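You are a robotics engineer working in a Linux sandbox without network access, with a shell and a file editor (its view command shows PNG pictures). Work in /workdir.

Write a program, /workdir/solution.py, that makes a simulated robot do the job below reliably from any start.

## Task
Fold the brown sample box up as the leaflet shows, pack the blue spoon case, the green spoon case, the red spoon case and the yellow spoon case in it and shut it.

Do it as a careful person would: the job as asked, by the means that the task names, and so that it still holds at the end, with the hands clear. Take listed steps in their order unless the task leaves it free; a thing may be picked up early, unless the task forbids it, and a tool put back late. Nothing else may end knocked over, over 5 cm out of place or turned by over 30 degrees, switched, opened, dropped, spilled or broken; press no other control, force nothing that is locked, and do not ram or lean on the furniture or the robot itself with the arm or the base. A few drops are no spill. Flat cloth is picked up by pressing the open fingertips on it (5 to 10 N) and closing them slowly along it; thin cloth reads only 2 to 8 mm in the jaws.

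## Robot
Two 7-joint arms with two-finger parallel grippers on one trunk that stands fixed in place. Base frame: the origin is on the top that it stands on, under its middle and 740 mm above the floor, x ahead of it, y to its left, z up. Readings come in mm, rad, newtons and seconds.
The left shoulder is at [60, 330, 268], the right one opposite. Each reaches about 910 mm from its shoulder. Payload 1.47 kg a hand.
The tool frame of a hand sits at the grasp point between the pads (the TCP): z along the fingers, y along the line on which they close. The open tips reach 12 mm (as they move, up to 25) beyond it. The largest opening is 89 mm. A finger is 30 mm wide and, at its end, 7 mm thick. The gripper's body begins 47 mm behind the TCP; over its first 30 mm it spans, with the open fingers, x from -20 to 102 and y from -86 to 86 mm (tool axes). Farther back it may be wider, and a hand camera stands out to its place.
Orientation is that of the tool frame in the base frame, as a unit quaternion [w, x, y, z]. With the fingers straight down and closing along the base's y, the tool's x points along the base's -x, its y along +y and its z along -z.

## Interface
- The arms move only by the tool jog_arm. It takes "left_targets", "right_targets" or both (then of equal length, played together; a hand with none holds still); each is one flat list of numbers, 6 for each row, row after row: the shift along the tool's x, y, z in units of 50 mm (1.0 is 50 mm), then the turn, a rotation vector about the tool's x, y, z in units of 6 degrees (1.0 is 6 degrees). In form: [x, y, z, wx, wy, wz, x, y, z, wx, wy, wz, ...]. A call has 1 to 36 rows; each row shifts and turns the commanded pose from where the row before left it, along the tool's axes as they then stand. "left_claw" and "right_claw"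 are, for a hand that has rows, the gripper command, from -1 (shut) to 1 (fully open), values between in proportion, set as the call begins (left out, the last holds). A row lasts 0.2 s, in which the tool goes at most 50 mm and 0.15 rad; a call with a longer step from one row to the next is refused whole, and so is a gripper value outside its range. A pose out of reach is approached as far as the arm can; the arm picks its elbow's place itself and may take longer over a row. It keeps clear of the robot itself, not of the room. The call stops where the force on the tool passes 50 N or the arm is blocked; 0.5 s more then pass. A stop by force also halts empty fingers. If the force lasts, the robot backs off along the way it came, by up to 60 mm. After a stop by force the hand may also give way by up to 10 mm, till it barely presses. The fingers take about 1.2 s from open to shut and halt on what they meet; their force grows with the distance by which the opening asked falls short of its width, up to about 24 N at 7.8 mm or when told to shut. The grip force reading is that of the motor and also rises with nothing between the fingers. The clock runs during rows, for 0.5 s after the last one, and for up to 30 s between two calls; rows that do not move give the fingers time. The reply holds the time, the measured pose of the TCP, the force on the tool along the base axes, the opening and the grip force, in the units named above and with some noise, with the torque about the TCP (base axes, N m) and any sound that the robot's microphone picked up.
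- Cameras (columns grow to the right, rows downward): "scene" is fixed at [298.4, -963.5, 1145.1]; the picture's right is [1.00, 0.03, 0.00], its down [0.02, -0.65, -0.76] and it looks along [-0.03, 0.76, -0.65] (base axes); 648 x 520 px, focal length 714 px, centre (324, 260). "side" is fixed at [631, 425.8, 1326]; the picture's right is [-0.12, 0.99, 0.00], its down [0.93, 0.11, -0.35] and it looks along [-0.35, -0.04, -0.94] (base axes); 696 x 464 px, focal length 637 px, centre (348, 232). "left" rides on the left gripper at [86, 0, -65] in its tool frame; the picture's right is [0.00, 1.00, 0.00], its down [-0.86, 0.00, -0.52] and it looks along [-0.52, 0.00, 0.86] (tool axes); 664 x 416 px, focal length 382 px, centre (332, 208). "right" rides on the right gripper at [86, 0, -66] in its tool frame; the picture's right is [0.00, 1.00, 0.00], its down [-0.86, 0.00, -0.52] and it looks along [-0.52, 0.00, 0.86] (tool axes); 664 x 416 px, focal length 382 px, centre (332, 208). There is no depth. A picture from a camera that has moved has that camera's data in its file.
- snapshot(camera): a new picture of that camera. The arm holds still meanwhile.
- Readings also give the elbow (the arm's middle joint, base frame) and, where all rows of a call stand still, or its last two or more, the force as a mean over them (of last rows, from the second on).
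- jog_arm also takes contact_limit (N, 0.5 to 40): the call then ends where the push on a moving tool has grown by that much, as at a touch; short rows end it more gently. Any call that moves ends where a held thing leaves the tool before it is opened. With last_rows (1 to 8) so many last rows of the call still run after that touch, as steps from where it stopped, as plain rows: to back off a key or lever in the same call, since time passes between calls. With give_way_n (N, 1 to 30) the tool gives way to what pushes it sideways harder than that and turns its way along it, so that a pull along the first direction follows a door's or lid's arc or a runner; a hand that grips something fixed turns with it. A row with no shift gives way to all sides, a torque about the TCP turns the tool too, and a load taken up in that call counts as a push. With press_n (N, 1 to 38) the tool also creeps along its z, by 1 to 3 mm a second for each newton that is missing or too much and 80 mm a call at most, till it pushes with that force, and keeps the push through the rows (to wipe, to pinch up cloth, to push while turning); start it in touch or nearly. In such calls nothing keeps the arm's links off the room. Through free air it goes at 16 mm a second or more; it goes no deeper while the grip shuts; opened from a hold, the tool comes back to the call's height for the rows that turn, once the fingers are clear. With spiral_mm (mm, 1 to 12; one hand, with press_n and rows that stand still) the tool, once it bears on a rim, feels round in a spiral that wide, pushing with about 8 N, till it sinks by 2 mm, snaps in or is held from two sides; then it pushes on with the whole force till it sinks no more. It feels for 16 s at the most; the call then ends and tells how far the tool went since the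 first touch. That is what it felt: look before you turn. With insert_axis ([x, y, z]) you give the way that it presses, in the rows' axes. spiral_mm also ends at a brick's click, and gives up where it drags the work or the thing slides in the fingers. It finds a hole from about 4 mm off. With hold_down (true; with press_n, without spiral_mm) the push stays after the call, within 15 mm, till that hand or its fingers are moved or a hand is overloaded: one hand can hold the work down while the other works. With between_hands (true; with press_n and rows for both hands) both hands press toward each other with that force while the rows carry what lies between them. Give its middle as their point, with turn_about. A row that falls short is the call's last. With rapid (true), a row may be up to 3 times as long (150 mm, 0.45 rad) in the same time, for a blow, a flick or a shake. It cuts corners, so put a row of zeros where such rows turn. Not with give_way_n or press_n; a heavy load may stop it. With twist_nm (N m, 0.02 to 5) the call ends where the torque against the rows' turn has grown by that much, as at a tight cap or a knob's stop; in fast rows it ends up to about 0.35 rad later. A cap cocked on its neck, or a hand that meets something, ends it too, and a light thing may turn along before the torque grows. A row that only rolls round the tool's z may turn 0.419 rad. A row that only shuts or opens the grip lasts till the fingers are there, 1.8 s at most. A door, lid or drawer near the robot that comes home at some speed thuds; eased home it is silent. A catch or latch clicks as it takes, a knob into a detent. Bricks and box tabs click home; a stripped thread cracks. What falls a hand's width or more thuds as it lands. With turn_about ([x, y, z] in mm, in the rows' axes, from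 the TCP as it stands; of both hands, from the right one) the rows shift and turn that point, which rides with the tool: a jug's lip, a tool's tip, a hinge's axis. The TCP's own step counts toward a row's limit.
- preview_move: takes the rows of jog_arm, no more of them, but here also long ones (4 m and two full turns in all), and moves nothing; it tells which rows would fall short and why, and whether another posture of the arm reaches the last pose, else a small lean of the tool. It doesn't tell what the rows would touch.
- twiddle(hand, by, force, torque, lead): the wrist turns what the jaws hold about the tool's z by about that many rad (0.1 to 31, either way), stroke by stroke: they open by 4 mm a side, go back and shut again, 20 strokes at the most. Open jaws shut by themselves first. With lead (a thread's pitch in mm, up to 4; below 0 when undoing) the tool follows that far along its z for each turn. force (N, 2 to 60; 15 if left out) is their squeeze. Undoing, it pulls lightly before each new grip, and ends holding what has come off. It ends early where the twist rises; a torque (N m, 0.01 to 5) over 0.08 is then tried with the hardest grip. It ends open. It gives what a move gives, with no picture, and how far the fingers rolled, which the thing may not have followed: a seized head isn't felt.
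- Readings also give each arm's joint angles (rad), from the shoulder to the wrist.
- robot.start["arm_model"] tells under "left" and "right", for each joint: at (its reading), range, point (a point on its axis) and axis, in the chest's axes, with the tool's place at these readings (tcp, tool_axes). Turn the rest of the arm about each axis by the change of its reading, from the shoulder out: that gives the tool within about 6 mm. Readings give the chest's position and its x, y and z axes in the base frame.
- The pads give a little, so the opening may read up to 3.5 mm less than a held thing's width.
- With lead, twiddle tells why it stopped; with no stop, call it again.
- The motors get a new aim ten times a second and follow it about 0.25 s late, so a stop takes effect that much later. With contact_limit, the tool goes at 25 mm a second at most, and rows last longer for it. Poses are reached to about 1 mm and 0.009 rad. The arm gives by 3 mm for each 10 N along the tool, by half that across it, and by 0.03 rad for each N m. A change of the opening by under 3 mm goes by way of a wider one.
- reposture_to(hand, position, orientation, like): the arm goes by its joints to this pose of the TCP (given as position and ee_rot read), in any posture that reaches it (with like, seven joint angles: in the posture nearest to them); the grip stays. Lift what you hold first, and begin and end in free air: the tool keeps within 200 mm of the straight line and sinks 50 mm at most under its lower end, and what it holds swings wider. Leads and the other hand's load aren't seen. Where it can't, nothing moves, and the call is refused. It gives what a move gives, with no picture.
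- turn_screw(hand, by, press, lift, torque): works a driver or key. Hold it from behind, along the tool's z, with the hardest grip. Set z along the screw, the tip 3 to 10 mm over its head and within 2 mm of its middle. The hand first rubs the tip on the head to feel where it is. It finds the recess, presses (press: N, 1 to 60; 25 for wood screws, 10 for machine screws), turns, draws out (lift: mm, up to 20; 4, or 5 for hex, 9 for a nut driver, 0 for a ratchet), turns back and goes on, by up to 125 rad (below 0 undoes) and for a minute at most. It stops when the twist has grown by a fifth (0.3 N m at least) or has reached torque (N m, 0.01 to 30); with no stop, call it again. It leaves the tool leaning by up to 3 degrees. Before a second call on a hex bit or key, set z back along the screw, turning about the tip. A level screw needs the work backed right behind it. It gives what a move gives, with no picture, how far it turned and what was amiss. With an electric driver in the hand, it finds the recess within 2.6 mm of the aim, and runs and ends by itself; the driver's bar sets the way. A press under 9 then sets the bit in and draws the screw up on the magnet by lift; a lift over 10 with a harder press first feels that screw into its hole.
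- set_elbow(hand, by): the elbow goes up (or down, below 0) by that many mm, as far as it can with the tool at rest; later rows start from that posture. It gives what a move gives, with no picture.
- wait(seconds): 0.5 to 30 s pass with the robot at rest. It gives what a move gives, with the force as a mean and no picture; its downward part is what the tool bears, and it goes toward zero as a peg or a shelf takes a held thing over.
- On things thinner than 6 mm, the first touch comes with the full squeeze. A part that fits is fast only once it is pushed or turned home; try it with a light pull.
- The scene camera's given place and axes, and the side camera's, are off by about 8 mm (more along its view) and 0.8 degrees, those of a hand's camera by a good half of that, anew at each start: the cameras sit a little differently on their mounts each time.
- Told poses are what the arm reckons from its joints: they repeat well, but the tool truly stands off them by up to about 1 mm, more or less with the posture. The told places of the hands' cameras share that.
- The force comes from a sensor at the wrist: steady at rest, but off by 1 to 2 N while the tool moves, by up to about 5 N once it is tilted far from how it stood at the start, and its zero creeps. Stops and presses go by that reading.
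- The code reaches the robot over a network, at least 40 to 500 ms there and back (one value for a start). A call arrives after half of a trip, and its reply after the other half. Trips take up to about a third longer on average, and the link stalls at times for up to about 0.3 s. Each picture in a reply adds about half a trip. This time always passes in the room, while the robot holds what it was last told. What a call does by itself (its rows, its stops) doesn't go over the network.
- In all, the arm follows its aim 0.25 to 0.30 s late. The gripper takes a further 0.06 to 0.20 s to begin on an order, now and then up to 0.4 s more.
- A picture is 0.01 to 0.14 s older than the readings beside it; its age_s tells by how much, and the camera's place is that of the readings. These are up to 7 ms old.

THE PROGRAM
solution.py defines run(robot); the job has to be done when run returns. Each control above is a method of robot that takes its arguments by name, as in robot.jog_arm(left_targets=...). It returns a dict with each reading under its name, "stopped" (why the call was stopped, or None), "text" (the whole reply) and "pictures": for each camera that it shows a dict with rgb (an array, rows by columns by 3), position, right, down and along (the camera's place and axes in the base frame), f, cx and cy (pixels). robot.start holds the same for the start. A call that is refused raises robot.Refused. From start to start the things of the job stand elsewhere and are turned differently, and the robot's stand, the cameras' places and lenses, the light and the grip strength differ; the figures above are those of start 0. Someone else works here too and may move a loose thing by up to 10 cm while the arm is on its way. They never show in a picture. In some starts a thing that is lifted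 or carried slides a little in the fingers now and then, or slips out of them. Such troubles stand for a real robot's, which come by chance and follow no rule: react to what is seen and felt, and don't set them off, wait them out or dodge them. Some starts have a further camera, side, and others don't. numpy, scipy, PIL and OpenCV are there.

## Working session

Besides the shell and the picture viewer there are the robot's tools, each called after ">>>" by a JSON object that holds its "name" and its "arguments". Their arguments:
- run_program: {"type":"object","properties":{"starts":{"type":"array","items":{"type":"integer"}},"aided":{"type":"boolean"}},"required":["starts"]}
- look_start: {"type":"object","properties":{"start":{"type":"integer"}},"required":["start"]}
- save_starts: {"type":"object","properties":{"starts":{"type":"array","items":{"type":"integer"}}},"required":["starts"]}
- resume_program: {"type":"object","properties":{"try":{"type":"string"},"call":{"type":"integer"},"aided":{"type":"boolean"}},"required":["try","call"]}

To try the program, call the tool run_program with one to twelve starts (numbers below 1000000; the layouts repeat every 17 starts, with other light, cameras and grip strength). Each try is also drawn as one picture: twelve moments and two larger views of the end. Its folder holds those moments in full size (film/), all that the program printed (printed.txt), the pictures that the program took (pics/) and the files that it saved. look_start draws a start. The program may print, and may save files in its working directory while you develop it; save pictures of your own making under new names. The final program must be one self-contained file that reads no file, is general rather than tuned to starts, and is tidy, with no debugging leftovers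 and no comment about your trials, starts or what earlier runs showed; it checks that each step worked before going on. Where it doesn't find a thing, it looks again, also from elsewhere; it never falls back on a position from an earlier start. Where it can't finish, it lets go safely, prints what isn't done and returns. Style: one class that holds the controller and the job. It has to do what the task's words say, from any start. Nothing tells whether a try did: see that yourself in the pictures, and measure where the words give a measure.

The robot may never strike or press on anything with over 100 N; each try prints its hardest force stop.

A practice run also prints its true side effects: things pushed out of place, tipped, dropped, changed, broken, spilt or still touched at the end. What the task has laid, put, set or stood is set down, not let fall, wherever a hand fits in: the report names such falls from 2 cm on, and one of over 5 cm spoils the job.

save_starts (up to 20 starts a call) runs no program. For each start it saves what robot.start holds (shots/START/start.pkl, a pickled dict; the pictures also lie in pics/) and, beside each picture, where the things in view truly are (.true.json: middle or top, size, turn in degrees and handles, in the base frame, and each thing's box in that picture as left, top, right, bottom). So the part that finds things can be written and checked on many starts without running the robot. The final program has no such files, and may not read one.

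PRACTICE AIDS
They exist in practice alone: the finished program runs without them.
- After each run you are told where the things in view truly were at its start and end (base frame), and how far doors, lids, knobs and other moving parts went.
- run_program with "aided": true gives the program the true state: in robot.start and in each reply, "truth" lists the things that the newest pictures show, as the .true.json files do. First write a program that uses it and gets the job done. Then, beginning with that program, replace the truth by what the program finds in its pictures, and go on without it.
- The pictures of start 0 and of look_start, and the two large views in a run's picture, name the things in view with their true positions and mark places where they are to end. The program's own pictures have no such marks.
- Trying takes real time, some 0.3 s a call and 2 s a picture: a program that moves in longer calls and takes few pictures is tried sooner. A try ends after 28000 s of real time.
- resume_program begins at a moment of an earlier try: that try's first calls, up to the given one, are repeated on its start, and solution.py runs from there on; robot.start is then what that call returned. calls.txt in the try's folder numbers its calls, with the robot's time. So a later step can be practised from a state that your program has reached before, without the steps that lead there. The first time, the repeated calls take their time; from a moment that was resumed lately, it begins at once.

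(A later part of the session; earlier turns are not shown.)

```bash
cd /workdir && cat src/f_ops.py src/g_job.py src/h_run.py
```

```text
    def move_box(self, steps):
        """Slide the box, leg by leg, to a place that suits the next steps."""
        for _ in range(6):
            hand, pose, gap, leg, last = self.plan_move(steps)
            self.grip({hand: gap, OTHER[hand]: 0})
            self.travel({hand: placed(self.place, above(pose, HOVER))}, [placed(place, pose) for place in leg[::-2]])
            self.look([hand])
            pinched = 'front wall' in self.done
            if pinched:
                self.pinch(hand, pose, 6)
            else:
                self.press(hand, pose, 13)
            for first in range(1, len(leg), 3):
                pose = moved(pose, UP * (self.aim[hand][0] - pose[0]))
                self.jog({hand: [placed(place, pose) for place in leg[first:first + 3]]}, step=14)
                self.place = leg[first:first + 3][-1]
                if norm(self.force(hand)[:2]) > 12:
                    raise Trouble('the box is stuck')
                if not pinched:
                    self.bear(hand, 13)
                if norm(self.posture(hand, *stack([self.aim[hand]]))[0][3][0] - self.last[hand + '_elbow']) > 130:
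                    break
            last = last and norm(self.place - leg[-1]) < 1
            self.let_go()
            self.look([hand], reaches=(24, 12, 6, 4))
            if last:
                break

    # ------------------------------------------------------------------ touching the box

    def begin(self, way, hand):
        """Bring both hands over their first poses and make sure of the box's place."""
        self.grip(dict.fromkeys(HANDS, 0))
        self.travel({name: placed(self.place, above(poses[0], HOVER))
                     for name, poses in ((hand, way.work), (OTHER[hand], way.hold))})
        self.look(HANDS)

    def descend(self, hand, pose):
        """Come straight down to a pose, and stop at any touch on the way."""
        self.go(hand, [above(pose, self.aim[hand][0][2])])
        self.tare(hand)
        self.go(hand, [pose], step=5, limit=7)

    def bear(self, hand, newtons):
        """Bring the downward push of a hand to about this force."""
        for _ in range(12):
            missing = newtons - self.force(hand)[2]
            if -8 < missing < 3:
                return
            self.nudge(hand, -UP * np.clip(missing / 12, -1, 1.5) - UP * .25 * np.sign(missing), step=.5)
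        raise Trouble('the %s hand finds nothing to press on' % hand)

    def press(self, hand, pose, newtons):
        self.descend(hand, moved(pose, 7 * UP))
        self.go(hand, [moved(pose, UP)], step=1)
        self.bear(hand, newtons)

    def pinch(self, hand, pose, thickness):
        """Take hold of standing card that is at least this thick."""
        self.grip({hand: 24})
        self.descend(hand, pose)
        self.grip({hand: 0})
        if not thickness < self.gap(hand) < thickness + 8:
            raise Trouble('the %s hand has not got the card' % hand)

    def let_go(self, hands=HANDS):
        """Open a pinch, ease off a press and rise."""
        low = [hand for hand in hands if self.aim[hand][0][2] < HOVER - 1]
        self.grip({hand: 24 for hand in hands if 1 < self.gap(hand) < 18})
        if low:
            self.jog({hand: [moved(self.aim[hand], -10 * self.aim[hand][1][:, 2])] for hand in low}, step=5)
            self.rise(low)

    def prise(self, hand, at, out, length, newtons, arcs):
        """Catch the edge of a flat panel by friction and bend it up, so that it stays a little off the table."""
        self.descend(hand, at(length + 12, 4))
        self.go(hand, [at(length + 12, -.6)], step=.8)
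        for _ in range(3):
            if self.force(hand)[2] < 1:
                self.nudge(hand, -.6 * UP)
        self.nudge(hand, -6.5 * out, step=1)
        for _ in range(7):
            missing = newtons - self.force(hand) @ out
            if missing > 1.5:
                self.nudge(hand, -out * min(3, missing / 3), step=.5)
        angle = 0
        for arc in arcs:
            start, edge = self.aim[hand], [out * cos(a) + UP * sin(a) for a in np.linspace(angle, angle + arc, 6)]
            push = self.force(hand) @ edge[0]
            if push < 1.5:
                break
            inward = np.clip((newtons - push) / 4, -1.5, 1.5) * edge[0]
            self.jog({hand: [moved(start, yaw(self.place[2]) @ (length * (edge[k] - edge[0]) - inward * k / 5))
                             for k in range(1, 6)]})
            angle += arc
        self.nudge(hand, 10 * (out + UP))
        self.go(hand, [at(length + 14, 45)])

    def settle(self, name, states, least):
        """Rise, see how a crease stands, and note its step as done if it is bent far enough."""
        self.let_go()
        self.look(HANDS, states)
        if self.folds[name] < least:
            raise Trouble('the %s stands at only %.0f degrees' % (name, self.folds[name]))
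        self.done.add(name)

    # ------------------------------------------------------------------ the steps

    def crease(self, name, way, hand):
        """Lift a side, a wing or the flap and fold it right over, so that it springs back to upright."""
        at, length = way.at, way.length
        self.begin(way, hand)
        self.press(OTHER[hand], way.hold[0], 27)
        self.look([hand])
        if self.folds.get(name, 0) < 15:
            self.prise(hand, at, way.out, length, (14, 12, 16)[self.tries[name] % 3], (8, 10, 12))
        radius, last = (33, 171) if 'side' in name else (28, 168)
        under = 1 - length * sin(10)
        path = [at(length * cos(a) + 4.5, length * sin(a) + under) for a in np.linspace(10, 50, 8)]
        path += [at(length * cos(a) + 8, min(radius, length * sin(50) + under)) for a in (60, 70, 80)]
        path += [at(radius * cos(a) + 1.5 * sin(a) + 6.5 * min(1, (180 - a) / 30), 1.5 + radius * sin(a) - 1.5 * cos(a))
                 for a in np.linspace(90, last, 10)]
        self.go(hand, [at(length + 14, 45), at(length + 14, 1), *path], step=6, rest=1)
        self.nudge(hand, 60 * UP, step=15)
        self.settle(name, [{**dict.fromkeys(family(name), -33.0 * (angle > 40)), name: angle}
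                           for angle in (83, 0, 12, 30, 55)], 65)

    def tuck_ear(self, name, way, hand):
        """Sweep an ear round into the box, so that it springs back to square."""
        self.begin(way, hand)
        self.press(OTHER[hand], way.hold[0], 20)
        self.look([hand])
        self.descend(hand, way.path[0])
        self.go(hand, way.path[1:], rest=1)
        self.go(hand, way.path[-2:-10:-2])
        self.settle(name, [{name: angle} for angle in (80, -33, 0, 30)], 55)

    def roll_front(self, name, way, hand):
        """Stand the front wall up, roll its top over the ears and pinch the inner wall home."""
        at = way.at
        self.begin(way, hand)
        self.press(OTHER[hand], way.hold[0], 23)
        self.look([hand])
        if self.folds.get(name, 0) < 15:
            self.prise(hand, way.edge, U, 52, (12, 14, 11)[self.tries[name] % 3], (10, 12, 13, 15))
            self.go(hand, [at(149, 40)], gap=60, rest=4)
            self.descend(hand, at(149, 1.5))
            self.go(hand, [at(135, 2), at(116, 8)], step=5)
            self.go(hand, [at(116, 14)], gap=0, rest=5)
            if self.gap(hand) < 1.5:
                raise Trouble('the inner wall did not lift')
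            self.go(hand, [at(68 + 48 * cos(a), 14 + 47 * sin(a)) for a in range(10, 91, 10)], step=5)
            self.go(hand, [at(72, 70)], gap=40, rest=3)
            self.go(hand, [at(85, 110)])
            self.folds.update({'front wall': 25.0, 'wall top': 20.0, 'inner wall': 0.0})
        self.go(hand, [at(167, 110), at(167, 58)], gap=40)
        over = [at(90.5 + 33 * cos(a), 48.5 + 33 * sin(a)) for a in range(100, 161, 15)]
        self.go(hand, [at(127, 68), at(97, 78), *over], step=6)
        self.go(hand, [at(58, 50), at(56, 37), at(56, 24)], step=3)
        self.let_go([OTHER[hand]])
        self.go(hand, [at(56, 8)], step=2)
        self.go(hand, [at(63.5, 8)], gap=0, step=2, rest=5)
        if not 6 < self.gap(hand) < 12:
            raise Trouble('the front wall is %.0f mm thick' % self.gap(hand))
        self.folds.update(ROLLED)
        self.settle(name, [ROLLED, {'front wall': 45, 'wall top': 60, 'inner wall': 60}], 80)

    def pack(self, colour, way, hand):
        """Take a case and set it down in its place in the box."""
        self.grip({hand: GRASP_GAP, OTHER[hand]: 0})
        self.travel({hand: self.approach(placed(way.case, way.held))})
        if not self.spot_cases([self.snap(hand)], [colour]):
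            del self.cases[colour]
            raise Trouble('the %s case is not where it was' % colour)
        shift = self.cases[colour] - way.case
        shift[2] = wrap(shift[2], 180)
        if abs(shift).max() > 12:
            raise Trouble('the %s case has moved' % colour)
        grasp = placed(way.case + shift, way.held)
        self.jog({hand: [self.approach(grasp), moved(grasp, -30 * grasp[1][:, 2])]}, step=20)
        self.jog({hand: [grasp]}, step=5, limit=7)
        self.grip({hand: 0})
        del self.cases[colour]
        if not 14 < self.gap(hand) < 41:
            self.grip({hand: GRASP_GAP})
            raise Trouble('the %s case is not in the fingers' % colour)
        self.load[hand] = 12.0
        try:
            self.rise([hand])
            self.travel({hand: placed(self.place, above(way.work[0], HOVER))})
            self.look([hand])
            self.set_down(hand, placed(self.place, way.work[0]))
        except Trouble:
            if self.gap(hand) > 10:
                self.rise([hand])
                self.travel({hand: above(grasp, HOVER)})
                self.set_down(hand, grasp)
            raise
        finally:
            self.load[hand] = 0.0
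        self.rise([hand])
        self.spot_cases([self.snap(hand)], [colour], 26)
        self.slots[colour] = way.slot
        self.done.add(colour)

    def set_down(self, hand, pose):
        """Lower the held case till it stands, and open the fingers a little."""
        if self.gap(hand) < 10:
            raise Trouble('the case has slipped out')
        self.jog({hand: [above(pose, self.aim[hand][0][2])]})
        try:
            self.jog({hand: [moved(pose, -UP)]}, step=5, limit=6)
        except Trouble:
            if self.gap(hand) < 10 or self.aim[hand][0][2] > pose[0][2] + 12:
                raise
        self.grip({hand: self.gap(hand) + 8})

    def raise_back(self, name, way, hand):
        """Lift the lid by its flap, then push it up till the back wall stands, which creases both."""
        self.begin(way, hand)
        self.pinch(OTHER[hand], way.hold[0], 6)
        self.look([hand])
        if self.folds.get(name, 0) < 5:
            self.pinch(hand, way.pinch[0], 1.5)
            self.go(hand, way.pinch[1:] + way.pinch[-2:3:-1], step=10)
            self.grip({hand: 30})
            self.jog({hand: [moved(self.aim[hand], -56 * self.aim[hand][1][:, 2])]})
            self.folds.update({'back wall': 7.0, 'lid': 8.0})
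        self.go(hand, [above(way.work[2], 135)], gap=0)
        self.descend(hand, way.work[2])
        self.go(hand, way.push, step=10)
        self.go(hand, [moved(pose, -3 * U) for pose in way.push[-4:4:-2]])
        self.nudge(hand, -40 * U)
        self.settle(name, [{'back wall': angle, 'lid': angle} for angle in (25, 0, 8, 16, 34)], 18)

    def shut_lid(self, name, way, hand):
        """Push the lid over against a hand that stops the box, tuck the flap in with that hand and press the lid home."""
        other, press, stop = OTHER[hand], way.press, way.stop
        self.begin(way, hand)
        self.grip({hand: 84, other: 80})
        self.descend(other, way.hold[0])
        self.go(other, [stop(69, 33.5)], step=5)
        self.descend(hand, way.work[0])
        self.go(hand, way.push, step=10)
        self.go(hand, [press(55, -15), press(62, -5), press(68)], step=5)
        self.go(other, [stop(78, 35), stop(78, 68)], step=10)
        self.go(other, [stop(53, 68)], step=3)
        self.go(hand, [press(76)], step=1.5, limit=12)
        self.go(other, [stop(80, 72), stop(90, 85)], step=8)
        for angle in (80, 84, 87, 89):
            self.go(hand, [press(angle)], step=1.5)
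            if self.force(hand)[2] > 12:
                raise Trouble('the lid jams at %d degrees' % angle)
        self.bear(hand, 15)
        self.last = self.robot.wait(seconds=5)
        self.nudge(hand, 12 * UP - 2 * U, step=2)
        self.nudge(hand, 40 * UP - 20 * U, step=6)
        self.settle(name, [SHUT] + [{**SHUT, 'lid': angle} for angle in (80, 70, 55)]
                    + [{'back wall': angle, 'lid': angle} for angle in (25, 35, 45)], 84)

    # ------------------------------------------------------------------ the job

    def survey(self):
        """Look round the table, find the box and the cases, and map what else stands there."""
        self.grip(dict.fromkeys(HANDS, 0))
        triples = []
        for hand, gain in self.views(AREA):
            triples.append(self.stereo(hand))
            if gain < .05 or len(triples) > 7:
                break
        shots = [triple[0] for triple in triples]
        self.balance(shots)
        if self.search(shots) < .4:
            self.find_box()
        self.fit(shots, reaches=(24, 12, 6))
        self.spot_cases(shots, HUES, 26)
        self.map_room(triples)
        self.map_room(triples + self.calibrate(shots))
        self.find_cases(set(HUES) - set(self.spot_cases(shots, HUES)))

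    def calibrate(self, shots=()):
        """Find how each hand's camera sits from pictures of the box from several sides; gives those pictures."""
        outline = spread(self.place, edges(self.folds)) * (1, 1, 0)
        triples = [self.stereo(hand) for hand in HANDS
                   for _, gain in itertools.islice(self.views(outline, [hand], again=.5), 2) if gain > .25]
        own = [triple[0] for triple in triples]
        share = self.fit([*shots, *own], list(self.folds), (12, 12, 6, 4), calibrate=True)
        self.calibrated = len(own) == 4 and share > .6
        return triples

    def look(self, hands, states=({},), reaches=(12, 6, 4)):
        """Fit the box to new pictures, in the best of some states of its creases; raises if it has moved away."""
        shots, place = [self.snap(hand) for hand in hands], self.place
        self.scan(shots, states)
        folds = dict(self.folds)
        loose = [name for name in folds if name not in ROLLED or 'front wall' not in self.done]
        if self.fit(shots, loose, reaches) < .5:
            self.place, self.folds = place, folds
            raise Trouble('the box is not where it was')

    def find_box(self):
        """Look for the box from where the hands are, then from elsewhere."""
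        near = [] if self.place is None else [self.discs(spread(self.place, edges(self.folds, spacing=80)) * (1, 1, 0), 60)]
        shots = []
        for hand, _ in itertools.chain([(hand, 0) for hand in HANDS],
                                       *(itertools.islice(self.views(area), 5) for area in [*near, AREA])):
            shots.append(self.snap(hand))
            if len(shots) > 1 and self.search(shots[-4:]) > .5 and self.fit(shots[-4:], reaches=(24, 12, 6, 4)) > .6:
                return
        raise Trouble('the box is nowhere to be seen')

    def find_cases(self, colours):
        """Look for cases, first round the others and then all over the table."""
        near = [self.discs(np.array(list(self.cases.values())) * (1, 1, 0), 80)] if self.cases else []
        views = itertools.chain(*(itertools.islice(self.views(area), count) for area, count in zip([*near, AREA], (4, 9))))
        while colours:
            hand, _ = next(views, (None, 0))
            if not hand:
                break
            colours = colours - set(self.spot_cases([self.snap(hand)], colours))
        if colours - set(self.cases):
            raise Trouble('a case is nowhere to be seen: ' + ', '.join(colours))

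    def attempt(self, steps):
        """Do the next step in the way that has most room, or move the box where there is none."""
        name, stances, act = steps[0]
        self.find_cases(set(HUES) - set(self.cases) - self.done)
        for _ in range(3):
            margins, options = self.leeway(name, stances(name), self.place[None], enough=99)
            ranked = sorted((self.effort(*option) - 4 * min(margin, 20), number)
                            for number, (margin, option) in enumerate(zip(margins[:, 0], options)) if margin > 0)
            if ranked and not self.stuck:
                return act(name, *options[ranked[self.tries[name] // 2 % len(ranked)][1]])
            self.stuck = False
            self.move_box(steps)
            if not self.calibrated:
                self.calibrate()
        raise Trouble('the box does not come to a place where the %s can be reached' % name)

    def effort(self, way, hand):
        """How far the arms have to turn to take up a stance."""
        return sum(5 * abs(self.posture(name, *stack([placed(self.place, poses[0])]))[1][0] - self.joints(name)).sum()
                   for name, poses in ((hand, way.work), (OTHER[hand], way.hold)) if poses)

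    def withdraw(self):
        """Let go and rise, whatever the hands were doing."""
        for hands in (HANDS, HANDS[:1], HANDS[1:]):
            with suppress(Trouble):
                self.let_go(hands)

    def run(self):
        try:
            self.survey()
            while steps := self.steps():
                name = steps[0][0]
                try:
                    self.attempt(steps)
                except Trouble as trouble:
                    self.tries[name] += 1
                    if self.tries[name] > 7:
                        raise
                    print('Trying the %s again: %s.' % (name, trouble))
                    self.stuck = self.tries[name] % 4 == 0
                    self.withdraw()
                    try:
                        self.look(HANDS)
                    except Trouble:
                        self.find_box()
            print('The box is folded, packed and shut.')
        except Trouble as trouble:
            print('Not done: %s (%s).' % (', '.join(step[0] for step in self.steps()), trouble))
        self.withdraw()


def run(robot):
    Job(robot).run()
```

```bash
cd /workdir && cat src/d_vision.py
```

```text
    # ------------------------------------------------------------------ pictures

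    def snap(self, hand):
        """A picture of a hand's camera, with what the robot hides in it marked."""
        picture = self.robot.snapshot(camera=hand)['pictures'][hand]
        shot = SimpleNamespace(
            hand=hand, rgb=np.asarray(picture['rgb']), eye=np.array(picture['position'], float), f=picture['f'],
            axes=np.column_stack([picture['right'], picture['down'], picture['along']]),
            centre=np.array([picture['cx'], picture['cy']]) - .5, warmth=None,
            balls={name: self.balls_now(name)[0] for name in HANDS})
        dark = cv2.morphologyEx((shot.rgb.max(2) < 62).astype(np.uint8), cv2.MORPH_OPEN, np.ones((7, 7)))
        rays = unit(self.rays(shot, grid(*map(range, dark.shape[::-1]))[::2, ::2])).astype(np.float32)
        column = [(shoulder * (1, 1, 0) + UP * z, FOOT_RADIUS + 4)
                  for shoulder in self.shoulder.values() for z in range(0, 300, 35)]
        pole = [(U * x + UP * z, r) for x, z, r in ((0, 0, 52), (0, 40, 56), (45, 85, 50), (-35, 85, 50))]
        held = [(self.pose(hand)[0] + 20 * self.pose(hand)[1][:, 2], 42)] * bool(self.load[hand])
        hidden = np.zeros(rays.shape[:2], bool)
        for middle, radius in [*zip(shot.balls[OTHER[hand]], RADII + 8), *column, *pole, *held]:
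            off = middle - shot.eye
            hidden |= rays @ off.astype(np.float32) > np.sqrt(max(dot(off, off) - radius ** 2, 0))
        hidden = cv2.resize(hidden.T.astype(np.uint8), dark.shape[::-1], interpolation=cv2.INTER_NEAREST)
        shot.hidden = (cv2.dilate(dark, np.ones((7, 7))) | hidden) > 0
        return shot

    def camera(self, shot, mounts=None):
        """Where a picture was taken from and the camera's axes, with the error of its mount taken out."""
        mount = (self.mounts if mounts is None else mounts)[HANDS.index(shot.hand)]
        return shot.eye + shot.axes @ mount[:3], shot.axes @ Rotation.from_rotvec(mount[3:], degrees=True).as_matrix()

    def rays(self, shot, pixels, mounts=None):
        flat = (pixels - shot.centre) / shot.f
        return np.concatenate([flat, np.ones_like(flat[..., :1])], -1) @ self.camera(shot, mounts)[1].T

    def pixels(self, shot, points):
        eye, turn = self.camera(shot)
        local = (points - eye) @ turn
        return shot.centre + shot.f * local[..., :2] / np.maximum(local[..., 2:], 1e-3)

    def sample(self, shot, image, points):
        """An image's values where rows of points are seen; NaN outside it."""
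        pixels = np.clip(self.pixels(shot, points), -9, 9999).astype(np.float32)
        return cv2.remap(image, pixels, None, cv2.INTER_LINEAR, borderValue=np.nan)

    @staticmethod
    def cast(eye, rays, height=0.0):
        """Where rays from an eye meet a level plane."""
        return eye + rays * (eye[2] - height) / np.maximum(-rays[..., 2:], .08 * norm(rays)[..., None])

    def balanced(self, shot):
        return cv2.GaussianBlur(shot.rgb.astype(np.float32) + 4, (0, 0), .7) / self.tints[shot.hand]

    def warmth(self, shot):
        """How much browner than grey each pixel is: about 0.5 on card, 0 on the table, NaN where hidden."""
        if shot.warmth is None:
            red, green, blue = np.moveaxis(self.balanced(shot), -1, 0)
            warmth = np.log(red / blue)
            share = (green - blue) / np.maximum(red - blue, 1)
            other = cv2.blur(((warmth > .3) & ((share < .25) | (warmth > 1.25))).astype(np.float32), (5, 5)) > .5
            shot.warmth = np.where(shot.hidden | other, np.nan, np.clip(warmth, -.05, .8)).astype(np.float32)
        return shot.warmth

    def balance(self, shots):
        """Take each camera's colour cast from the grey that fills most of its pictures."""
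        for hand in {shot.hand for shot in shots}:
            colours = np.concatenate([shot.rgb[::6, ::6].reshape(-1, 3) for shot in shots if shot.hand == hand]) + 4.0
            ratios = np.log(colours / colours[:, 1:2])[colours[:, 1] > 80]
            grey = np.zeros(3)
            for reach in (.25, .12, .08):
                grey = np.median(ratios[abs(ratios - grey).max(1) < reach], axis=0)
            self.tints[hand] = np.exp(grey).astype(np.float32)

    # ------------------------------------------------------------------ finding the box

    def shadow(self, eye, place, folds):
        """The corners of each panel as cast on the table from an eye."""
        return [self.cast(eye, spread(place, corners) - eye)[:, :2] for corners in panels(folds).values()]

    @staticmethod
    def raster(polygons, corner, size, cell):
        mask = np.zeros(size, np.uint8)
        for polygon in polygons:
            hull = cv2.convexHull(np.int32(np.round((polygon - corner)[:, ::-1] / cell * 16)))
            cv2.fillConvexPoly(mask, hull, 1, shift=4)
        return mask

    def plan_view(self, shot, corner, size, cell):
        """A picture laid on the table: 1 for card, -1 for anything else, 0 where hidden or too far."""
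        ground = grid(np.arange(size[0]) * cell + corner[0], np.arange(size[1]) * cell + corner[1], [0])[:, :, 0]
        card = np.nan_to_num(np.clip((self.sample(shot, self.warmth(shot), ground) - .2) / .08, -1, 1))
        return card * (norm(ground - shot.eye) < 2.3 * shot.eye[2])

    def search(self, shots):
        """Put the box where its outline from above covers the most card."""
        cell, size = 5.0, (260, 400)
        card = sum(self.plan_view(shot, MAP_CORNER, size, cell) for shot in shots)
        card = np.clip(card, -1, 1).astype(np.float32)
        best = 0.0
        for angle in range(0, 360, 4):
            outline = [spread((0, 0, angle), corners)[:, :2] for corners in panels(self.folds).values()]
            mask = self.raster(outline, -60 * cell, (121, 121), cell)
            score = cv2.filter2D(card, -1, mask.astype(np.float32), borderType=cv2.BORDER_CONSTANT) / mask.sum()
            if score.max() > best:
                best = score.max()
                self.place = np.r_[MAP_CORNER[:2] + cell * np.array(np.unravel_index(score.argmax(), size)), angle]
        return best

    def scan(self, shots, states):
        """Take whichever of these sets of crease angles explains the pictures best."""
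        corner, size, cell = self.place[:2] - 360, (360, 360), 2.0
        cards = [(self.camera(shot)[0], self.plan_view(shot, corner, size, cell)) for shot in shots]
        scores = [sum((card * self.raster(self.shadow(eye, self.place, {**self.folds, **state}), corner, size, cell)).sum()
                      for eye, card in cards) for state in states]
        self.folds.update(states[int(np.argmax(np.array(scores) - .5 * np.arange(len(states))))])

    def contour(self, shot, reach):
        """Points of the box's silhouette, as shares of pairs of corners, and the card's edge seen near each."""
        eye = self.camera(shot)[0]
        polygons = self.shadow(eye, self.place, self.folds)
        corners, pairs, first = np.concatenate(polygons), [], 0
        for polygon in polygons:
            hull = cv2.convexHull(np.float32(polygon), returnPoints=False)[:, 0] + first
            first += len(polygon)
            for a, b in zip(hull, np.roll(hull, -1)):
                count = min(int(norm(corners[b] - corners[a]) / 6), 40)
                pairs += [(a, b, (k + .5) / count) for k in range(count)]
        a, b, share = (np.array(column) for column in zip(*pairs))
        points = corners[a] + (corners[b] - corners[a]) * share[:, None]
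        normals = unit(corners[b] - corners[a])[:, ::-1] * (1, -1)
        mask = self.raster(polygons, self.place[:2] - 500, (1000, 1000), 1.0)
        outer = ~np.any([mask[tuple(np.clip(np.round(points + normals * d - self.place[:2] + 500), 0, 999).astype(int).T)]
                         for d in (2, 5)], axis=0)
        offsets = np.arange(-reach - 3, reach + 3.1, .5)
        lines = points[:, None] + normals[:, None] * offsets[:, None]
        lines = np.concatenate([lines, 0 * lines[..., :1]], -1)
        windows = np.lib.stride_tricks.sliding_window_view(self.sample(shot, self.warmth(shot), lines), 13, axis=1)
        inside, outside = windows[..., :6].mean(2), windows[..., 7:].mean(2)
        drop = np.where((inside > .2) & (outside < .2), inside - outside, 0)
        found = np.argmax(drop * np.exp(-(offsets[6:-6] / reach) ** 2 * (.7 if reach > 6 else .1)), axis=1)
        rows = np.arange(len(points))
        shown = outer & (norm(points - eye[:2]) < 1.9 * eye[2]) & np.isfinite(drop + inside + outside)[:, len(offsets) // 2 - 6]
        good = shown & (drop[rows, found] > .15) & np.isfinite(inside + outside)[rows, np.minimum(found + 2, drop.shape[1] - 1)]
        return SimpleNamespace(a=a[good], b=b[good], share=share[good, None], normals=normals[good], shown=shown.sum(),
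                               pixels=self.pixels(shot, lines[rows, found + 6])[good],
                               close=(abs(offsets[found + 6])[good] < 2.6).sum())

    def fit(self, shots, creases=(), reaches=(12, 6, 4), calibrate=False):
        """Fit the box's place, some creases and, if asked, the cameras' mounts; gives the share of outline that fits."""
        spreads = np.r_[20, 20, 8, np.full(len(creases), 8.0), np.tile([3, 3, 7, .35, .35, .35], 2 * calibrate)]
        prior = np.r_[self.place, [self.folds.get(name, 0.0) for name in creases], np.zeros(12 * calibrate)]
        values = np.r_[prior[:3 + len(creases)], self.mounts.ravel()[:12 * calibrate]]

        def unpack(x):
            return (x[:3], {**self.folds, **dict(zip(creases, x[3:]))}, x[-12:].reshape(2, 6) if calibrate else self.mounts)

        def misses(x):
            place, folds, mounts = unpack(x)
            corners, parts = spread(place, np.concatenate(list(panels(folds).values()))), []
            for shot, seen in zip(shots, contours):
                eye = self.camera(shot, mounts)[0]
                model = self.cast(eye, corners[seen.a] * (1 - seen.share) + corners[seen.b] * seen.share - eye)
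                miss = model - self.cast(eye, self.rays(shot, seen.pixels, mounts))
                parts.append(dot(miss[:, :2], seen.normals) * np.minimum(1, 350 / norm(model - eye)))
            miss = np.concatenate(parts) / scale
            return np.r_[np.sign(miss) * np.sqrt(np.log1p(miss ** 2)), 2 * (x - prior) / spreads]

        for reach in reaches:
            contours, scale = [self.contour(shot, reach) for shot in shots], reach / 4
            values = least_squares(misses, values, x_scale=spreads, max_nfev=12).x
            self.place, self.folds, self.mounts = unpack(values)
        contours = [self.contour(shot, 4) for shot in shots]
        return sum(seen.close for seen in contours) / max(sum(seen.shown for seen in contours), 25)

    # ------------------------------------------------------------------ finding the cases

    def sight_case(self, shot, colour):
        """The place of a case in a picture and how nearly it has a case's size, or None."""
        hue, saturation, value = np.moveaxis(cv2.cvtColor(self.balanced(shot) / 255, cv2.COLOR_RGB2HSV), -1, 0)
        low, high = HUES[colour]
        mask = ((hue - low) % 360 < high - low) & (saturation > (.3 if colour == 'green' else .52)) & (value > .12)
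        mask = cv2.morphologyEx(mask.astype(np.uint8), cv2.MORPH_OPEN, np.ones((2, 2)))
        labels, count = ndimage.label(cv2.dilate(mask, np.ones((5, 5))))
        eye, best = self.camera(shot)[0], None
        for label in range(1, count + 1):
            blob = labels == label
            pixels = np.argwhere(blob & (mask > 0))[:, ::-1]
            if len(pixels) < 120:
                continue
            points = self.cast(eye, self.rays(shot, cv2.convexHull(np.int32(pixels))[:, 0]), 13.0)
            middle, size, angle = cv2.minAreaRect(np.float32(points[:, :2]))
            angle += 90 * (size[0] < size[1])
            slant = abs((np.r_[middle, 0] - eye) @ yaw(angle))[:2] / (eye[2] - 13)
            error = abs(np.sort(size)[::-1] - CASE[:2] - .8 * CASE[2] * slant).max()
            cut = blob[[0, -1]].any() or blob[:, [0, -1]].any() or (blob & shot.hidden).sum() > .1 * blob.sum()
            error += 8 * cut + 3 * norm(slant)
            if self.support(np.array(middle)) > 0 and (best is None or error < best[1]):
                best = np.r_[middle, angle], error
        return best

    def spot_cases(self, shots, colours, doubt=14):
        """Note where these cases are; gives those that were seen."""
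        seen = []
        for colour in colours:
            sights = [sight for sight in (self.sight_case(shot, colour) for shot in shots) if sight and sight[1] < doubt]
            if sights:
                self.cases[colour] = min(sights, key=lambda sight: sight[1])[0]
                seen.append(colour)
        return seen

    # ------------------------------------------------------------------ mapping the room

    def depth(self, first, second):
        """Points on the edges that two pictures of one camera, a step apart, both show."""
        (eye, turn), (other_eye, other_turn) = self.camera(first), self.camera(second)
        across = unit(other_eye - eye)
        common = axes(turn[:, 2] - across * dot(turn[:, 2], across), across)
        size = first.hidden.shape[::-1] if abs(dot(across, turn[:, 0])) > .7 else first.hidden.shape
        lens, level_lens = (np.array([[first.f, 0, x], [0, first.f, y], [0, 0, 1]])
                            for x, y in (first.centre, np.divide(size, 2)))
        warps = [level_lens @ common.T @ own @ np.linalg.inv(lens) for own in (turn, other_turn)]
        greys = [cv2.warpPerspective(cv2.GaussianBlur(cv2.cvtColor(shot.rgb, cv2.COLOR_RGB2GRAY), (0, 0), .9), warp, size,
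                                     borderMode=cv2.BORDER_REPLICATE) for shot, warp in zip((first, second), warps)]
        matcher = cv2.StereoSGBM_create(0, 160, 7, P1=200, P2=800, disp12MaxDiff=1, preFilterCap=63,
                                        uniquenessRatio=25, speckleWindowSize=60, speckleRange=1)
        shifts = matcher.compute(*(np.pad(grey, ((0, 0), (160, 0)), 'edge') for grey in greys))[:, 160:] / 16
        slope_x, slope_y = (abs(cv2.Sobel(greys[0], cv2.CV_32F, *order)) / 8 for order in ((1, 0), (0, 1)))
        hidden, other_hidden = (cv2.warpPerspective(np.uint8(shot.hidden), warp, size, borderValue=1)
                                for shot, warp in zip((first, second), warps))
        rows, columns = np.nonzero((shifts > 20) & (slope_x > 2.2) & (slope_x > .6 * slope_y) & (hidden == 0))
        matched = np.int32(columns - shifts[rows, columns])
        keep = (matched > 6) & (other_hidden[rows, np.maximum(matched, 0)] == 0)
        rows, columns = rows[keep], columns[keep]
        rays = np.c_[columns, rows, np.ones(len(rows))] @ np.linalg.inv(level_lens).T @ common.T
        points = eye + rays * (first.f * norm(other_eye - eye) / shifts[rows, columns])[:, None]
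        return points[(points[:, 2] > -12) & (norm(points - eye) < 700)]

    def robot_parts(self):
        """Points that fill the pole between the arms, its foot and its bracket."""
        points = grid(np.arange(-80, 81, CELL), np.arange(-50, 51, CELL), np.arange(0, 450, CELL)).reshape(-1, 3)
        x, y, z = points.T
        return points[(np.hypot(x, y) < np.where(z < 70, 50, 25)) | ((abs(y) < 35) & (z > 60) & (z < 110))]

    def chart(self, points, inside):
        """Make the fields of distance from things and from where a wall might stand."""
        def distances(solids):
            cells = np.round((solids - MAP_CORNER) / CELL).astype(int)
            empty = np.ones(MAP_SHAPE, bool)
            empty[tuple(cells[np.all((cells >= 0) & (cells < MAP_SHAPE), axis=1)].T)] = False
            return ndimage.distance_transform_edt(empty, CELL)

        self.inside = np.concatenate([self.inside, inside])
        walls = ConvexHull(self.inside[:, :2]).equations
        ground = MAP_CORNER[:2] + CELL * grid(*map(range, MAP_SHAPE[:2]))
        within = -(ground @ walls[:, :2].T + walls[:, 2]).max(-1)
        self.things = points
        self.field = np.minimum(distances(np.concatenate([points, self.robot_parts()])), within[..., None])
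        self.ground = np.minimum(cKDTree(points[:, :2]).query(ground)[0], within)

    @staticmethod
    def discs(middles, radii):
        return (np.asarray(middles)[:, None] + heading(np.arange(0, 360, 15)) * np.reshape(radii, (-1, 1, 1))).reshape(-1, 3)

    def table_edges(self, points):
        """Long straight lines at the table's height with the robot and the box on one side, as half-planes."""
        stands = np.array([self.place, *self.shoulder.values(), *self.cases.values()])[:, :2]
        cells = np.unique(np.round(points[:, :2] / 6), axis=0) * 6
        lines = []
        for _ in range(8):
            normals = heading(np.arange(0, 180, .5))[:, :2]
            votes = np.array([np.histogram(cells @ normal, 800, (-1600, 1600))[0] for normal in normals])
            votes = ndimage.convolve1d(votes, [1, 2, 1], axis=1)
            turn, step = np.unravel_index(votes.argmax(), votes.shape)
            normal, offset = normals[turn], step * 4.0 - 1598
            on = abs(cells @ normal - offset) < 9
            along = np.unique(np.round(cells[on] @ (normal[::-1] * (1, -1)) / 20))
            cells = cells[~on]
            if len(along) < 8:
                break
            sides = np.sign(offset - stands @ normal)
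            if np.ptp(along) >= 13 and abs(sides.sum()) == len(sides):
                lines.append(np.r_[-normal, offset] * sides[0])
        return np.reshape(lines, (-1, 3))

    def map_room(self, triples):
        """Sort what the stereo pictures show into the robot, the box, the table's edges and other things."""
        clouds = []
        for middle, *others in triples:
            points = np.concatenate([self.depth(middle, other) for other in others])
            off = np.min([(norm(points[:, None] - balls) - RADII).min(1) for balls in middle.balls.values()], axis=0)
            clouds.append(points[off > 25])
        points = np.concatenate(clouds)
        points = points[self.off_robot(points) > 12]
        corner, size = self.place[:2] - 500, (500, 500)
        outline = [spread(self.place, corners)[:, :2] for corners in panels(self.folds).values()]
        on_box = cv2.dilate(self.raster(outline, corner, size, 2.0), np.ones((9, 9)))
        points = points[on_box[tuple(np.clip((points[:, :2] - corner) / 2, 0, 499).astype(int).T)] == 0]
        cells, index, counts = np.unique(np.round(points / 6), axis=0, return_inverse=True, return_counts=True)
        points = np.stack([np.bincount(index.ravel(), column) for column in points.T], -1) / counts[:, None]
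        crowd = np.array([counts[near].sum() for near in cKDTree(points).query_ball_point(points, 18)])
        extent = cKDTree(points).query_ball_point(points, 40, return_length=True)
        tall = (points[:, 2] > 9) & (crowd > 60) & (extent > 25)
        alone = cKDTree(np.r_[points[tall, :2], [[0, 0]]]).query(points[:, :2])[0] > 14
        self.table = self.table_edges(points[alone & (points[:, 2] < 9)])
        things = points[~alone & (crowd > 60) & (points[:, 2] > -4)]
        things = things[(self.support(things) > 12) | (things[:, 2] > 20)]
        things[:, 2] = np.maximum(things[:, 2], 0)
        tree = cKDTree(things[:, :2])
        _, groups = connected_components(tree.sparse_distance_matrix(tree, 15))
        things = things[np.isin(groups, groups[self.off_robot(things) > 75])]
        unseen = things[things[:, 2] > 100, None] + UP * np.arange(20, 160, 20)[:, None]
        work = np.r_[spread(self.place, edges(self.folds)), np.reshape(list(self.cases.values()), (-1, 3))]
        self.chart(np.r_[things, unseen.reshape(-1, 3)], np.r_[things, self.discs(work, 150)])

    def support(self, points):
        """How far points lie inside the table's edges."""
        return (points[..., :2] @ self.table[:, :2].T + self.table[:, 2]).min(-1, initial=999)

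    # ------------------------------------------------------------------ looking round

    def lookouts(self, hand, targets):
        """Free poses to look down from, and which of the targets each shows."""
        spots = grid(np.arange(0, 520, 50), np.arange(-700, 701, 50), [LOOKOUT]).reshape(-1, 3)
        turns = np.array([axes(-UP, heading(angle)) for angle in range(0, 360, 30)])
        points, turns = np.repeat(spots, len(turns), 0), np.tile(turns, (len(spots), 1, 1))
        free = np.min([self.room(hand, points + turns @ step, turns) for step in (0 * U, *STEREO_STEPS)], axis=0) > 10
        points, turns = points[free], turns[free]
        eyes = points + turns @ CAMERA_PLACE
        sight = targets - eyes[:, None]
        local = sight @ (turns @ CAMERA_AXES)
        right, down = np.moveaxis(local[..., :2] / np.maximum(local[..., 2:], 1), -1, 0)
        shown = (abs(right) < .72) & (down > -.42) & (down < np.where(abs(right) < .25, .08, .4))
        for foot in (*self.shoulder.values(), 0 * U):
            flat, off = sight[..., :2], foot[:2] - eyes[:, None, :2]
            nearest = flat * np.clip(dot(off, flat) / np.maximum(dot(flat, flat), 1), 0, 1)[..., None]
            shown &= norm(nearest - off) > FOOT_RADIUS
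        return list(zip(points, turns)), shown

    def views(self, targets, hands=HANDS, again=.1):
        """Go to one lookout after the other, each the best for what is least seen yet; yields the hand."""
        options = [(hand, pose, shown) for hand in hands for pose, shown in zip(*self.lookouts(hand, targets))]
        weights = np.ones((len(options), len(targets)))
        shown = np.array([option[2] for option in options]).reshape(weights.shape)
        sides = np.array([option[1][1][:, 0] for option in options])
        for _ in range(min(len(options), 16)):
            far = np.array([norm(pose[0] - self.aim[hand][0]) for hand, pose, _ in options])
            best = int(np.argmax((weights * shown).sum(1) * (1 - far / 4000)))
            hand, pose, seen = options[best]
            gain = (weights[best] * seen).mean()
            alike = (1 + sides @ sides[best]) / 2
            weights[:, seen] *= (again + (1 - again) * again * (1 - alike))[:, None]
            try:
                self.travel({hand: pose})
            except Trouble:
                self.aim = {name: self.pose(name) for name in HANDS}
                weights[best] = 0
                continue
            yield hand, gain

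    def stereo(self, hand):
        """Three pictures of a hand's camera: from where it is and from a step along each of its picture's axes."""
        start, shots = self.aim[hand], [self.snap(hand)]
        for step in STEREO_STEPS:
            self.jog({hand: [moved(start, start[1] @ step)]}, rest=1)
            shots.append(self.snap(hand))
        return shots
```

```bash
cd /workdir && cat dev/p1.py dev/p2.py dev/p3.py dev/fake.py dev/v1.py dev/v3.py dev/s3run.py dev/ed.py; nproc; free -g
```

```text
from v3 import *
def job(n):
    j=Job.__new__(Job); j.__dict__.update(pickle.load(open(f'sv/job{n}.pkl','rb'))); j.done=set(); j.slots={}; j.goal=None
    j.cases={c:np.r_[j.T[c+' spoon case']['centre'][:2],j.T[c+' spoon case']['yaw']] for c in HUES}
    return j
def finish(j,name,way):
    j.done.add(name)
    if 'side' in name: j.folds[name]=82; j.folds[name[:-4]+'front ear']=j.folds[name[:-4]+'back ear']=-33
    elif name=='front wall': j.folds.update(ROLLED)
    elif name in HUES: j.slots[name]=way.slot
    elif name=='back wall': j.folds.update({'back wall':25,'lid':24})
    else: j.folds[name]=83
if __name__=='__main__':
  ims=[]
  for n in map(int,sys.argv[1:]):
    j=job(n); log=[]; t0=time.time(); im=mapim(j).copy(); k=.42
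    def px(p): return np.int32(np.c_[(900-p[:,1])*k,(770-p[:,0])*k])
    try:
      for it in range(40):
        steps=j.steps()
        if not steps: break
        name,st,act=steps[0]; M,O=j.leeway(name,st(name),j.place[None],99); m=M.max(0); o=[O[M[:,0].argmax()]] if O else []
        if m[0]>0 and j.goal is None: finish(j,name,o[0][0]); log.append('%s%s%.0f'%(''.join(w[0] for w in name.split()).upper(),o[0][1][0],m[0]))
        else:
            hand,pose,gap,leg,last=j.plan_move(steps); j.goal=1; j.place=leg[-1]; log.append('>%s%d(%.0f,%.0f,%.0f)'%(hand[0],len(leg),*leg[-1][:2],wrap(leg[-1][2])))
            cv2.polylines(im,[px(leg)],False,(0,0,0),2)
            if last:
                j.goal=None
                for c in panels(j.folds).values(): cv2.polylines(im,[px(spread(j.place,c[:len(c)//2]))],True,[(255,0,0),(0,150,0),(0,0,255),(0,0,0)][len(j.done)//4])
    except Trouble as e: log.append(str(e))
    print(n,' '.join(log),'%.0fs'%(time.time()-t0)); cv2.putText(im,str(n),(5,25),0,1,(0,0,0),2); ims.append(im)
  for i in range(0,len(ims),6): save(f'v/plan{i//6}.png',ims[i:i+6])
from p1 import *
def why(j,hand,poses,gap,place):
    P,T=stack([placed(place,p) for p in poses]); links,q,m=j.posture(hand,P,T); b=j.balls(hand,links,gap)
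    span=norm(links[2]-j.shoulder[hand]); cl=ndimage.map_coordinates(j.field,np.moveaxis((b-MAP_CORNER)/CELL,-1,0),order=1,mode='nearest')-RADII
    return '%s m%s span%s roll%s q6%s field %s@%s feet %.0f'%(hand[0],m.round(),span.round(),q[:,6],q[:,5],cl.min(1).round(),cl.argmin(1),(j.off_feet(b[:,:len(HAND)])-RADII[:len(HAND)]).min())
if __name__=='__main__':
  name=sys.argv[1]
  for n in map(int,sys.argv[2:]):
    j=job(n)
    while j.steps()[0][0]!=name: finish(j,j.steps()[0][0],SimpleNamespace(slot=0))
    ways=j.steps()[0][1](name)
    pl=grid(np.arange(100,400,20),np.arange(-500,500,25),np.arange(0,360,10)).reshape(-1,3)
    pts=spread(pl,edges(j.folds)); pl=pl[(j.off_things(pts).min(1)>12)&(j.support(pts).min(1)>-35)&(j.off_robot(pts).min(1)>0)]
    m,o=j.leeway(name,ways,pl); print(n,j.table,len(pl),(m>0).sum(),(m>8).sum())
    for k in np.argsort(-m)[:3]:
        w,h=o[k]; print('  ',pl[k],m[k].round()); print('      ',why(j,h,w.work,w.gaps[0],pl[k])); print('      ',why(j,OTHER[h],w.hold,w.gaps[1],pl[k]))
from p2 import *
for n,pls in ((4,[(285,-20,90),(285,-150,90),(270,-150,-90),(230,-200,-120)]),(9,[(280,20,90),(280,150,90),(260,200,90),(260,100,-90)])):
    j=job(n)
    while j.steps()[0][0]!='lid': finish(j,j.steps()[0][0],SimpleNamespace(slot=0))
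    for pl in pls:
        h='right' if pl[2]>0 else 'left'
        print(n,pl)
        for w in j.lid_stances('lid'): print('      ',why(j,h,w.work,w.gaps[0],pl))
        print('      ',why(j,OTHER[h],w.hold,w.gaps[1],pl))
import numpy as np, pickle
from scipy.spatial.transform import Rotation as Rot
class Fake:
    class Refused(Exception): pass
    def __init__(s,n,S):
        s.S=S; s.start=pickle.load(open(f'shots/{n}/start.pkl','rb')); s.last=dict(s.start); s.t=0; s.n=n; s.P={}; s.calls=0
        s.j=S.Job.__new__(S.Job); s.j.shoulder={'left':np.array([60,330,268.]),'right':np.array([60,-330,268.])}
        for h in ('left','right'):
            w,x,y,z=s.start[h+'_ee_rot']; s.P[h]=[np.array(s.start[h+'_position'],float),Rot.from_quat([x,y,z,w]).as_matrix()]
    def put(s,h,p,R):
        s.P[h]=[p,R]; q=Rot.from_matrix(R).as_quat(); s.last=dict(s.last); s.last[h+'_position']=list(p); s.last[h+'_ee_rot']=[q[3],*q[:3]]
        s.last[h+'_joint angles']=list(s.j.posture(h,p[None],R[None])[1][0])
    def jog_arm(s,**k):
        s.calls+=1
        for h in ('left','right'):
            r=np.array(k.get(h+'_targets',[])).reshape(-1,6); p,R=s.P[h]
            for a in r:
                assert np.linalg.norm(a[:3])<=1 and np.linalg.norm(np.radians(a[3:]*6))<=.15
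                p=p+R@a[:3]*50; R=R@Rot.from_rotvec(np.radians(a[3:]*6)).as_matrix()
            s.put(h,p,R)
            if h+'_claw' in k: s.last[h+'_finger_gap']=(k[h+'_claw']+1)*44.4
        s.t+=len(r)*.2+.8; s.last['time_s']=s.t; return s.last
    def reposture_to(s,hand,position,orientation,like):
        s.calls+=1; w,x,y,z=orientation; s.t+=1+np.abs(np.array(like)-s.last[hand+'_joint angles']).max()
        s.put(hand,np.array(position),Rot.from_quat([x,y,z,w]).as_matrix()); s.last['time_s']=s.t; return s.last
    def snapshot(s,camera):
        p,R=s.P[camera]; A=R@s.S.CAMERA_AXES; pic=dict(s.start['pictures'][camera]); pic.update(position=p+R@s.S.CAMERA_PLACE,right=A[:,0],down=A[:,1],along=A[:,2])
        return dict(s.last,pictures={camera:pic})
import sys,pickle,json,time,glob; sys.path.insert(0,'.')
import numpy as np, cv2
import solution as S
from solution import *
np.set_printoptions(precision=1,suppress=True,linewidth=200)
class R: pass
def load(n):
    triples,cal,start=pickle.load(open(f'sv/{n}.pkl','rb')); r=R(); r.start=start; j=Job(r)
    T={}
    for f in glob.glob(f'shots/{n}/pics/*.true.json'):
        for t in json.load(open(f))['things']: T[t['name']]=t
    b=T['brown sample box']; j.true=np.array([*b['centre'][:2],b['yaw']-90]); j.T=T
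    return j,triples,cal
def overlay(j,s,scale=1):
    im=cv2.resize(s.rgb,None,fx=scale,fy=scale).copy(); im[cv2.resize(np.uint8(s.hidden),None,fx=scale,fy=scale)>0]//=2
    for name,c in panels(j.folds).items():
        p=j.pixels(s,rim(spread(j.place,c[len(c)//2:]),4))
        for x,y in p:
            if 0<=x<664 and 0<=y<416: cv2.circle(im,(int((x+.5)*scale),int((y+.5)*scale)),0,(0,0,255),-1)
    for x,y in j.contour(s,6).pixels: cv2.circle(im,(int((x+.5)*scale),int((y+.5)*scale)),1,(255,0,0),-1)
    return im
def save(name,ims,cols=2):
    ims=list(ims)
    while len(ims)%cols: ims.append(ims[0]*0)
    cv2.imwrite(name,np.vstack([np.hstack(ims[i:i+cols]) for i in range(0,len(ims),cols)])[...,::-1])
if __name__=='__main__':
  for n in map(int,sys.argv[1:]):
    j,triples,cal=load(n); shots=[t[0] for t in triples]; t0=time.time()
    j.balance(shots+cal); j.search(shots); a=j.fit(shots,reaches=(24,12,6)); e0=wrap(j.place-j.true)
    b=j.fit(shots+cal,reaches=(12,12,6,4),calibrate=True)
    print(n,'%.2f'%a,e0,'%.2f'%b,wrap(j.place-j.true),j.mounts[0],j.mounts[1],'%.1fs'%(time.time()-t0))
    save(f'v/fit{n}.png',[overlay(j,s) for s in (cal+shots)[:6]])
from v1 import *
def mapim(j,pts=None,k=.42):
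    im=np.full((int(1300*k),int(2000*k),3),255,np.uint8)
    def px(p): return np.int32(np.c_[(1000-p[:,1])*k,(900-p[:,0])*k])
    g=MAP_CORNER[:2]+CELL*grid(*map(range,MAP_SHAPE[:2])).reshape(-1,2)
    for x,y in px(g[(j.field[:,:,44].ravel()<=0)&(np.arange(len(g))%3==0)]): cv2.circle(im,(x,y),0,(0,0,0),-1)
    for x,y in px(g[(j.support(g)<0)]): cv2.circle(im,(x+2,y+2),0,(0,160,255),-1)
    if pts is not None:
        for x,y in px(pts): cv2.circle(im,(x,y),0,(190,190,190),-1)
    t=j.things[np.argsort(j.things[:,2])]
    for (x,y),z in zip(px(t),t[:,2]): cv2.circle(im,(x,y),1,(0,170,0) if z<20 else (0,0,255) if z<60 else (255,140,0) if z<150 else (255,0,0),-1)
    for c in panels(j.folds).values(): cv2.polylines(im,[px(spread(j.place,c[:len(c)//2]))],True,(140,90,30))
    for sh in j.shoulder.values(): cv2.circle(im,tuple(px(sh[None])[0]),int(66*k),(0,0,0))
    for n in ('box leaflet','steel tray','laundry basket'):
        if n in j.T:
            t=j.T[n]; s=np.array(t['size'])/2; c=spread((*t['centre'][:2],t['yaw']),np.array([(a*s[0],b*s[1],0) for a,b in ((1,1),(1,-1),(-1,-1),(-1,1))])); cv2.polylines(im,[px(c)],True,(200,0,200))
    return im[int(130*k):int(1230*k),int(100*k):int(1900*k)]
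if __name__=='__main__':
  ims=[]
  for n in map(int,sys.argv[1:]):
    j,triples,cal=load(n); shots=[t[0] for t in triples]; t0=time.time()
    j.balance(shots+cal); j.search(shots); j.fit(shots,reaches=(24,12,6)); b=j.fit(shots+cal,reaches=(12,12,6,4),calibrate=True)
    j.spot_cases(shots+cal,HUES); e=[]
    for c in HUES:
        t=j.T[c+' spoon case']; e.append(np.r_[j.cases[c][:2]-t['centre'][:2],wrap(j.cases[c][2]-t['yaw'],180)] if c in j.cases else None)
    t1=time.time(); j.map_room(triples)
    print(n,'%.2f'%b,wrap(j.place-j.true),*e,len(j.table),'%.1fs'%(time.time()-t1))
    im=mapim(j).copy(); cv2.putText(im,str(n),(5,25),0,1,(0,0,0),2); ims.append(im)
    for s in cal+shots: s.warmth=None
    pickle.dump({k:v for k,v in j.__dict__.items() if k!='robot'},open(f'sv/job{n}.pkl','wb'))
  for i in range(0,len(ims),6): save(f'v/map{i//6}.png',ims[i:i+6])

def run(robot):
    import pickle,time
    np.set_printoptions(precision=1,suppress=True,linewidth=200)
    j=Job(robot); T={}; triples=[]; cal=[]
    try:
        j.jog({},gaps={h:0 for h in HANDS},rest=1)
        area=grid(np.arange(0,601,50),np.arange(-650,651,50),[0]).reshape(-1,3)
        for hand,gain in j.views(area):
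            triples.append(j.stereo(hand)); print(hand,round(gain,2),j.aim[hand][0],j.aim[hand][1][:,0],j.last['time_s'])
            if gain<.05 or len(triples)>7: break
        shots=[t[0] for t in triples]; j.balance(shots); print(j.search(shots),j.place,j.fit(shots,reaches=(24,12,6)),j.place)
        for h in HANDS:
            for _,(hand,gain) in zip(range(2),j.views(spread(j.place,edges({})),[h],again=.5)):
                cal.append(j.snap(h)); print(hand,round(gain,2),j.aim[hand][0],j.aim[hand][1][:,0],j.last['time_s'])
    except Trouble as e: print(e)
    finally:
        for s in cal+sum(triples,[]): s.warmth=None
        pickle.dump((triples,cal,robot.start),open('survey.pkl','wb'))
p='/workdir/src/'
def sub(f,*pairs):
    s=open(p+f).read()
    for a,b in pairs:
        assert s.count(a)==1,(f,s.count(a),a); s=s.replace(a,b)
    open(p+f,'w').write(s)
2
               total        used        free      shared  buff/cache   available
Mem:               3           0           3           0           0           3
Swap:              0           0           0
```

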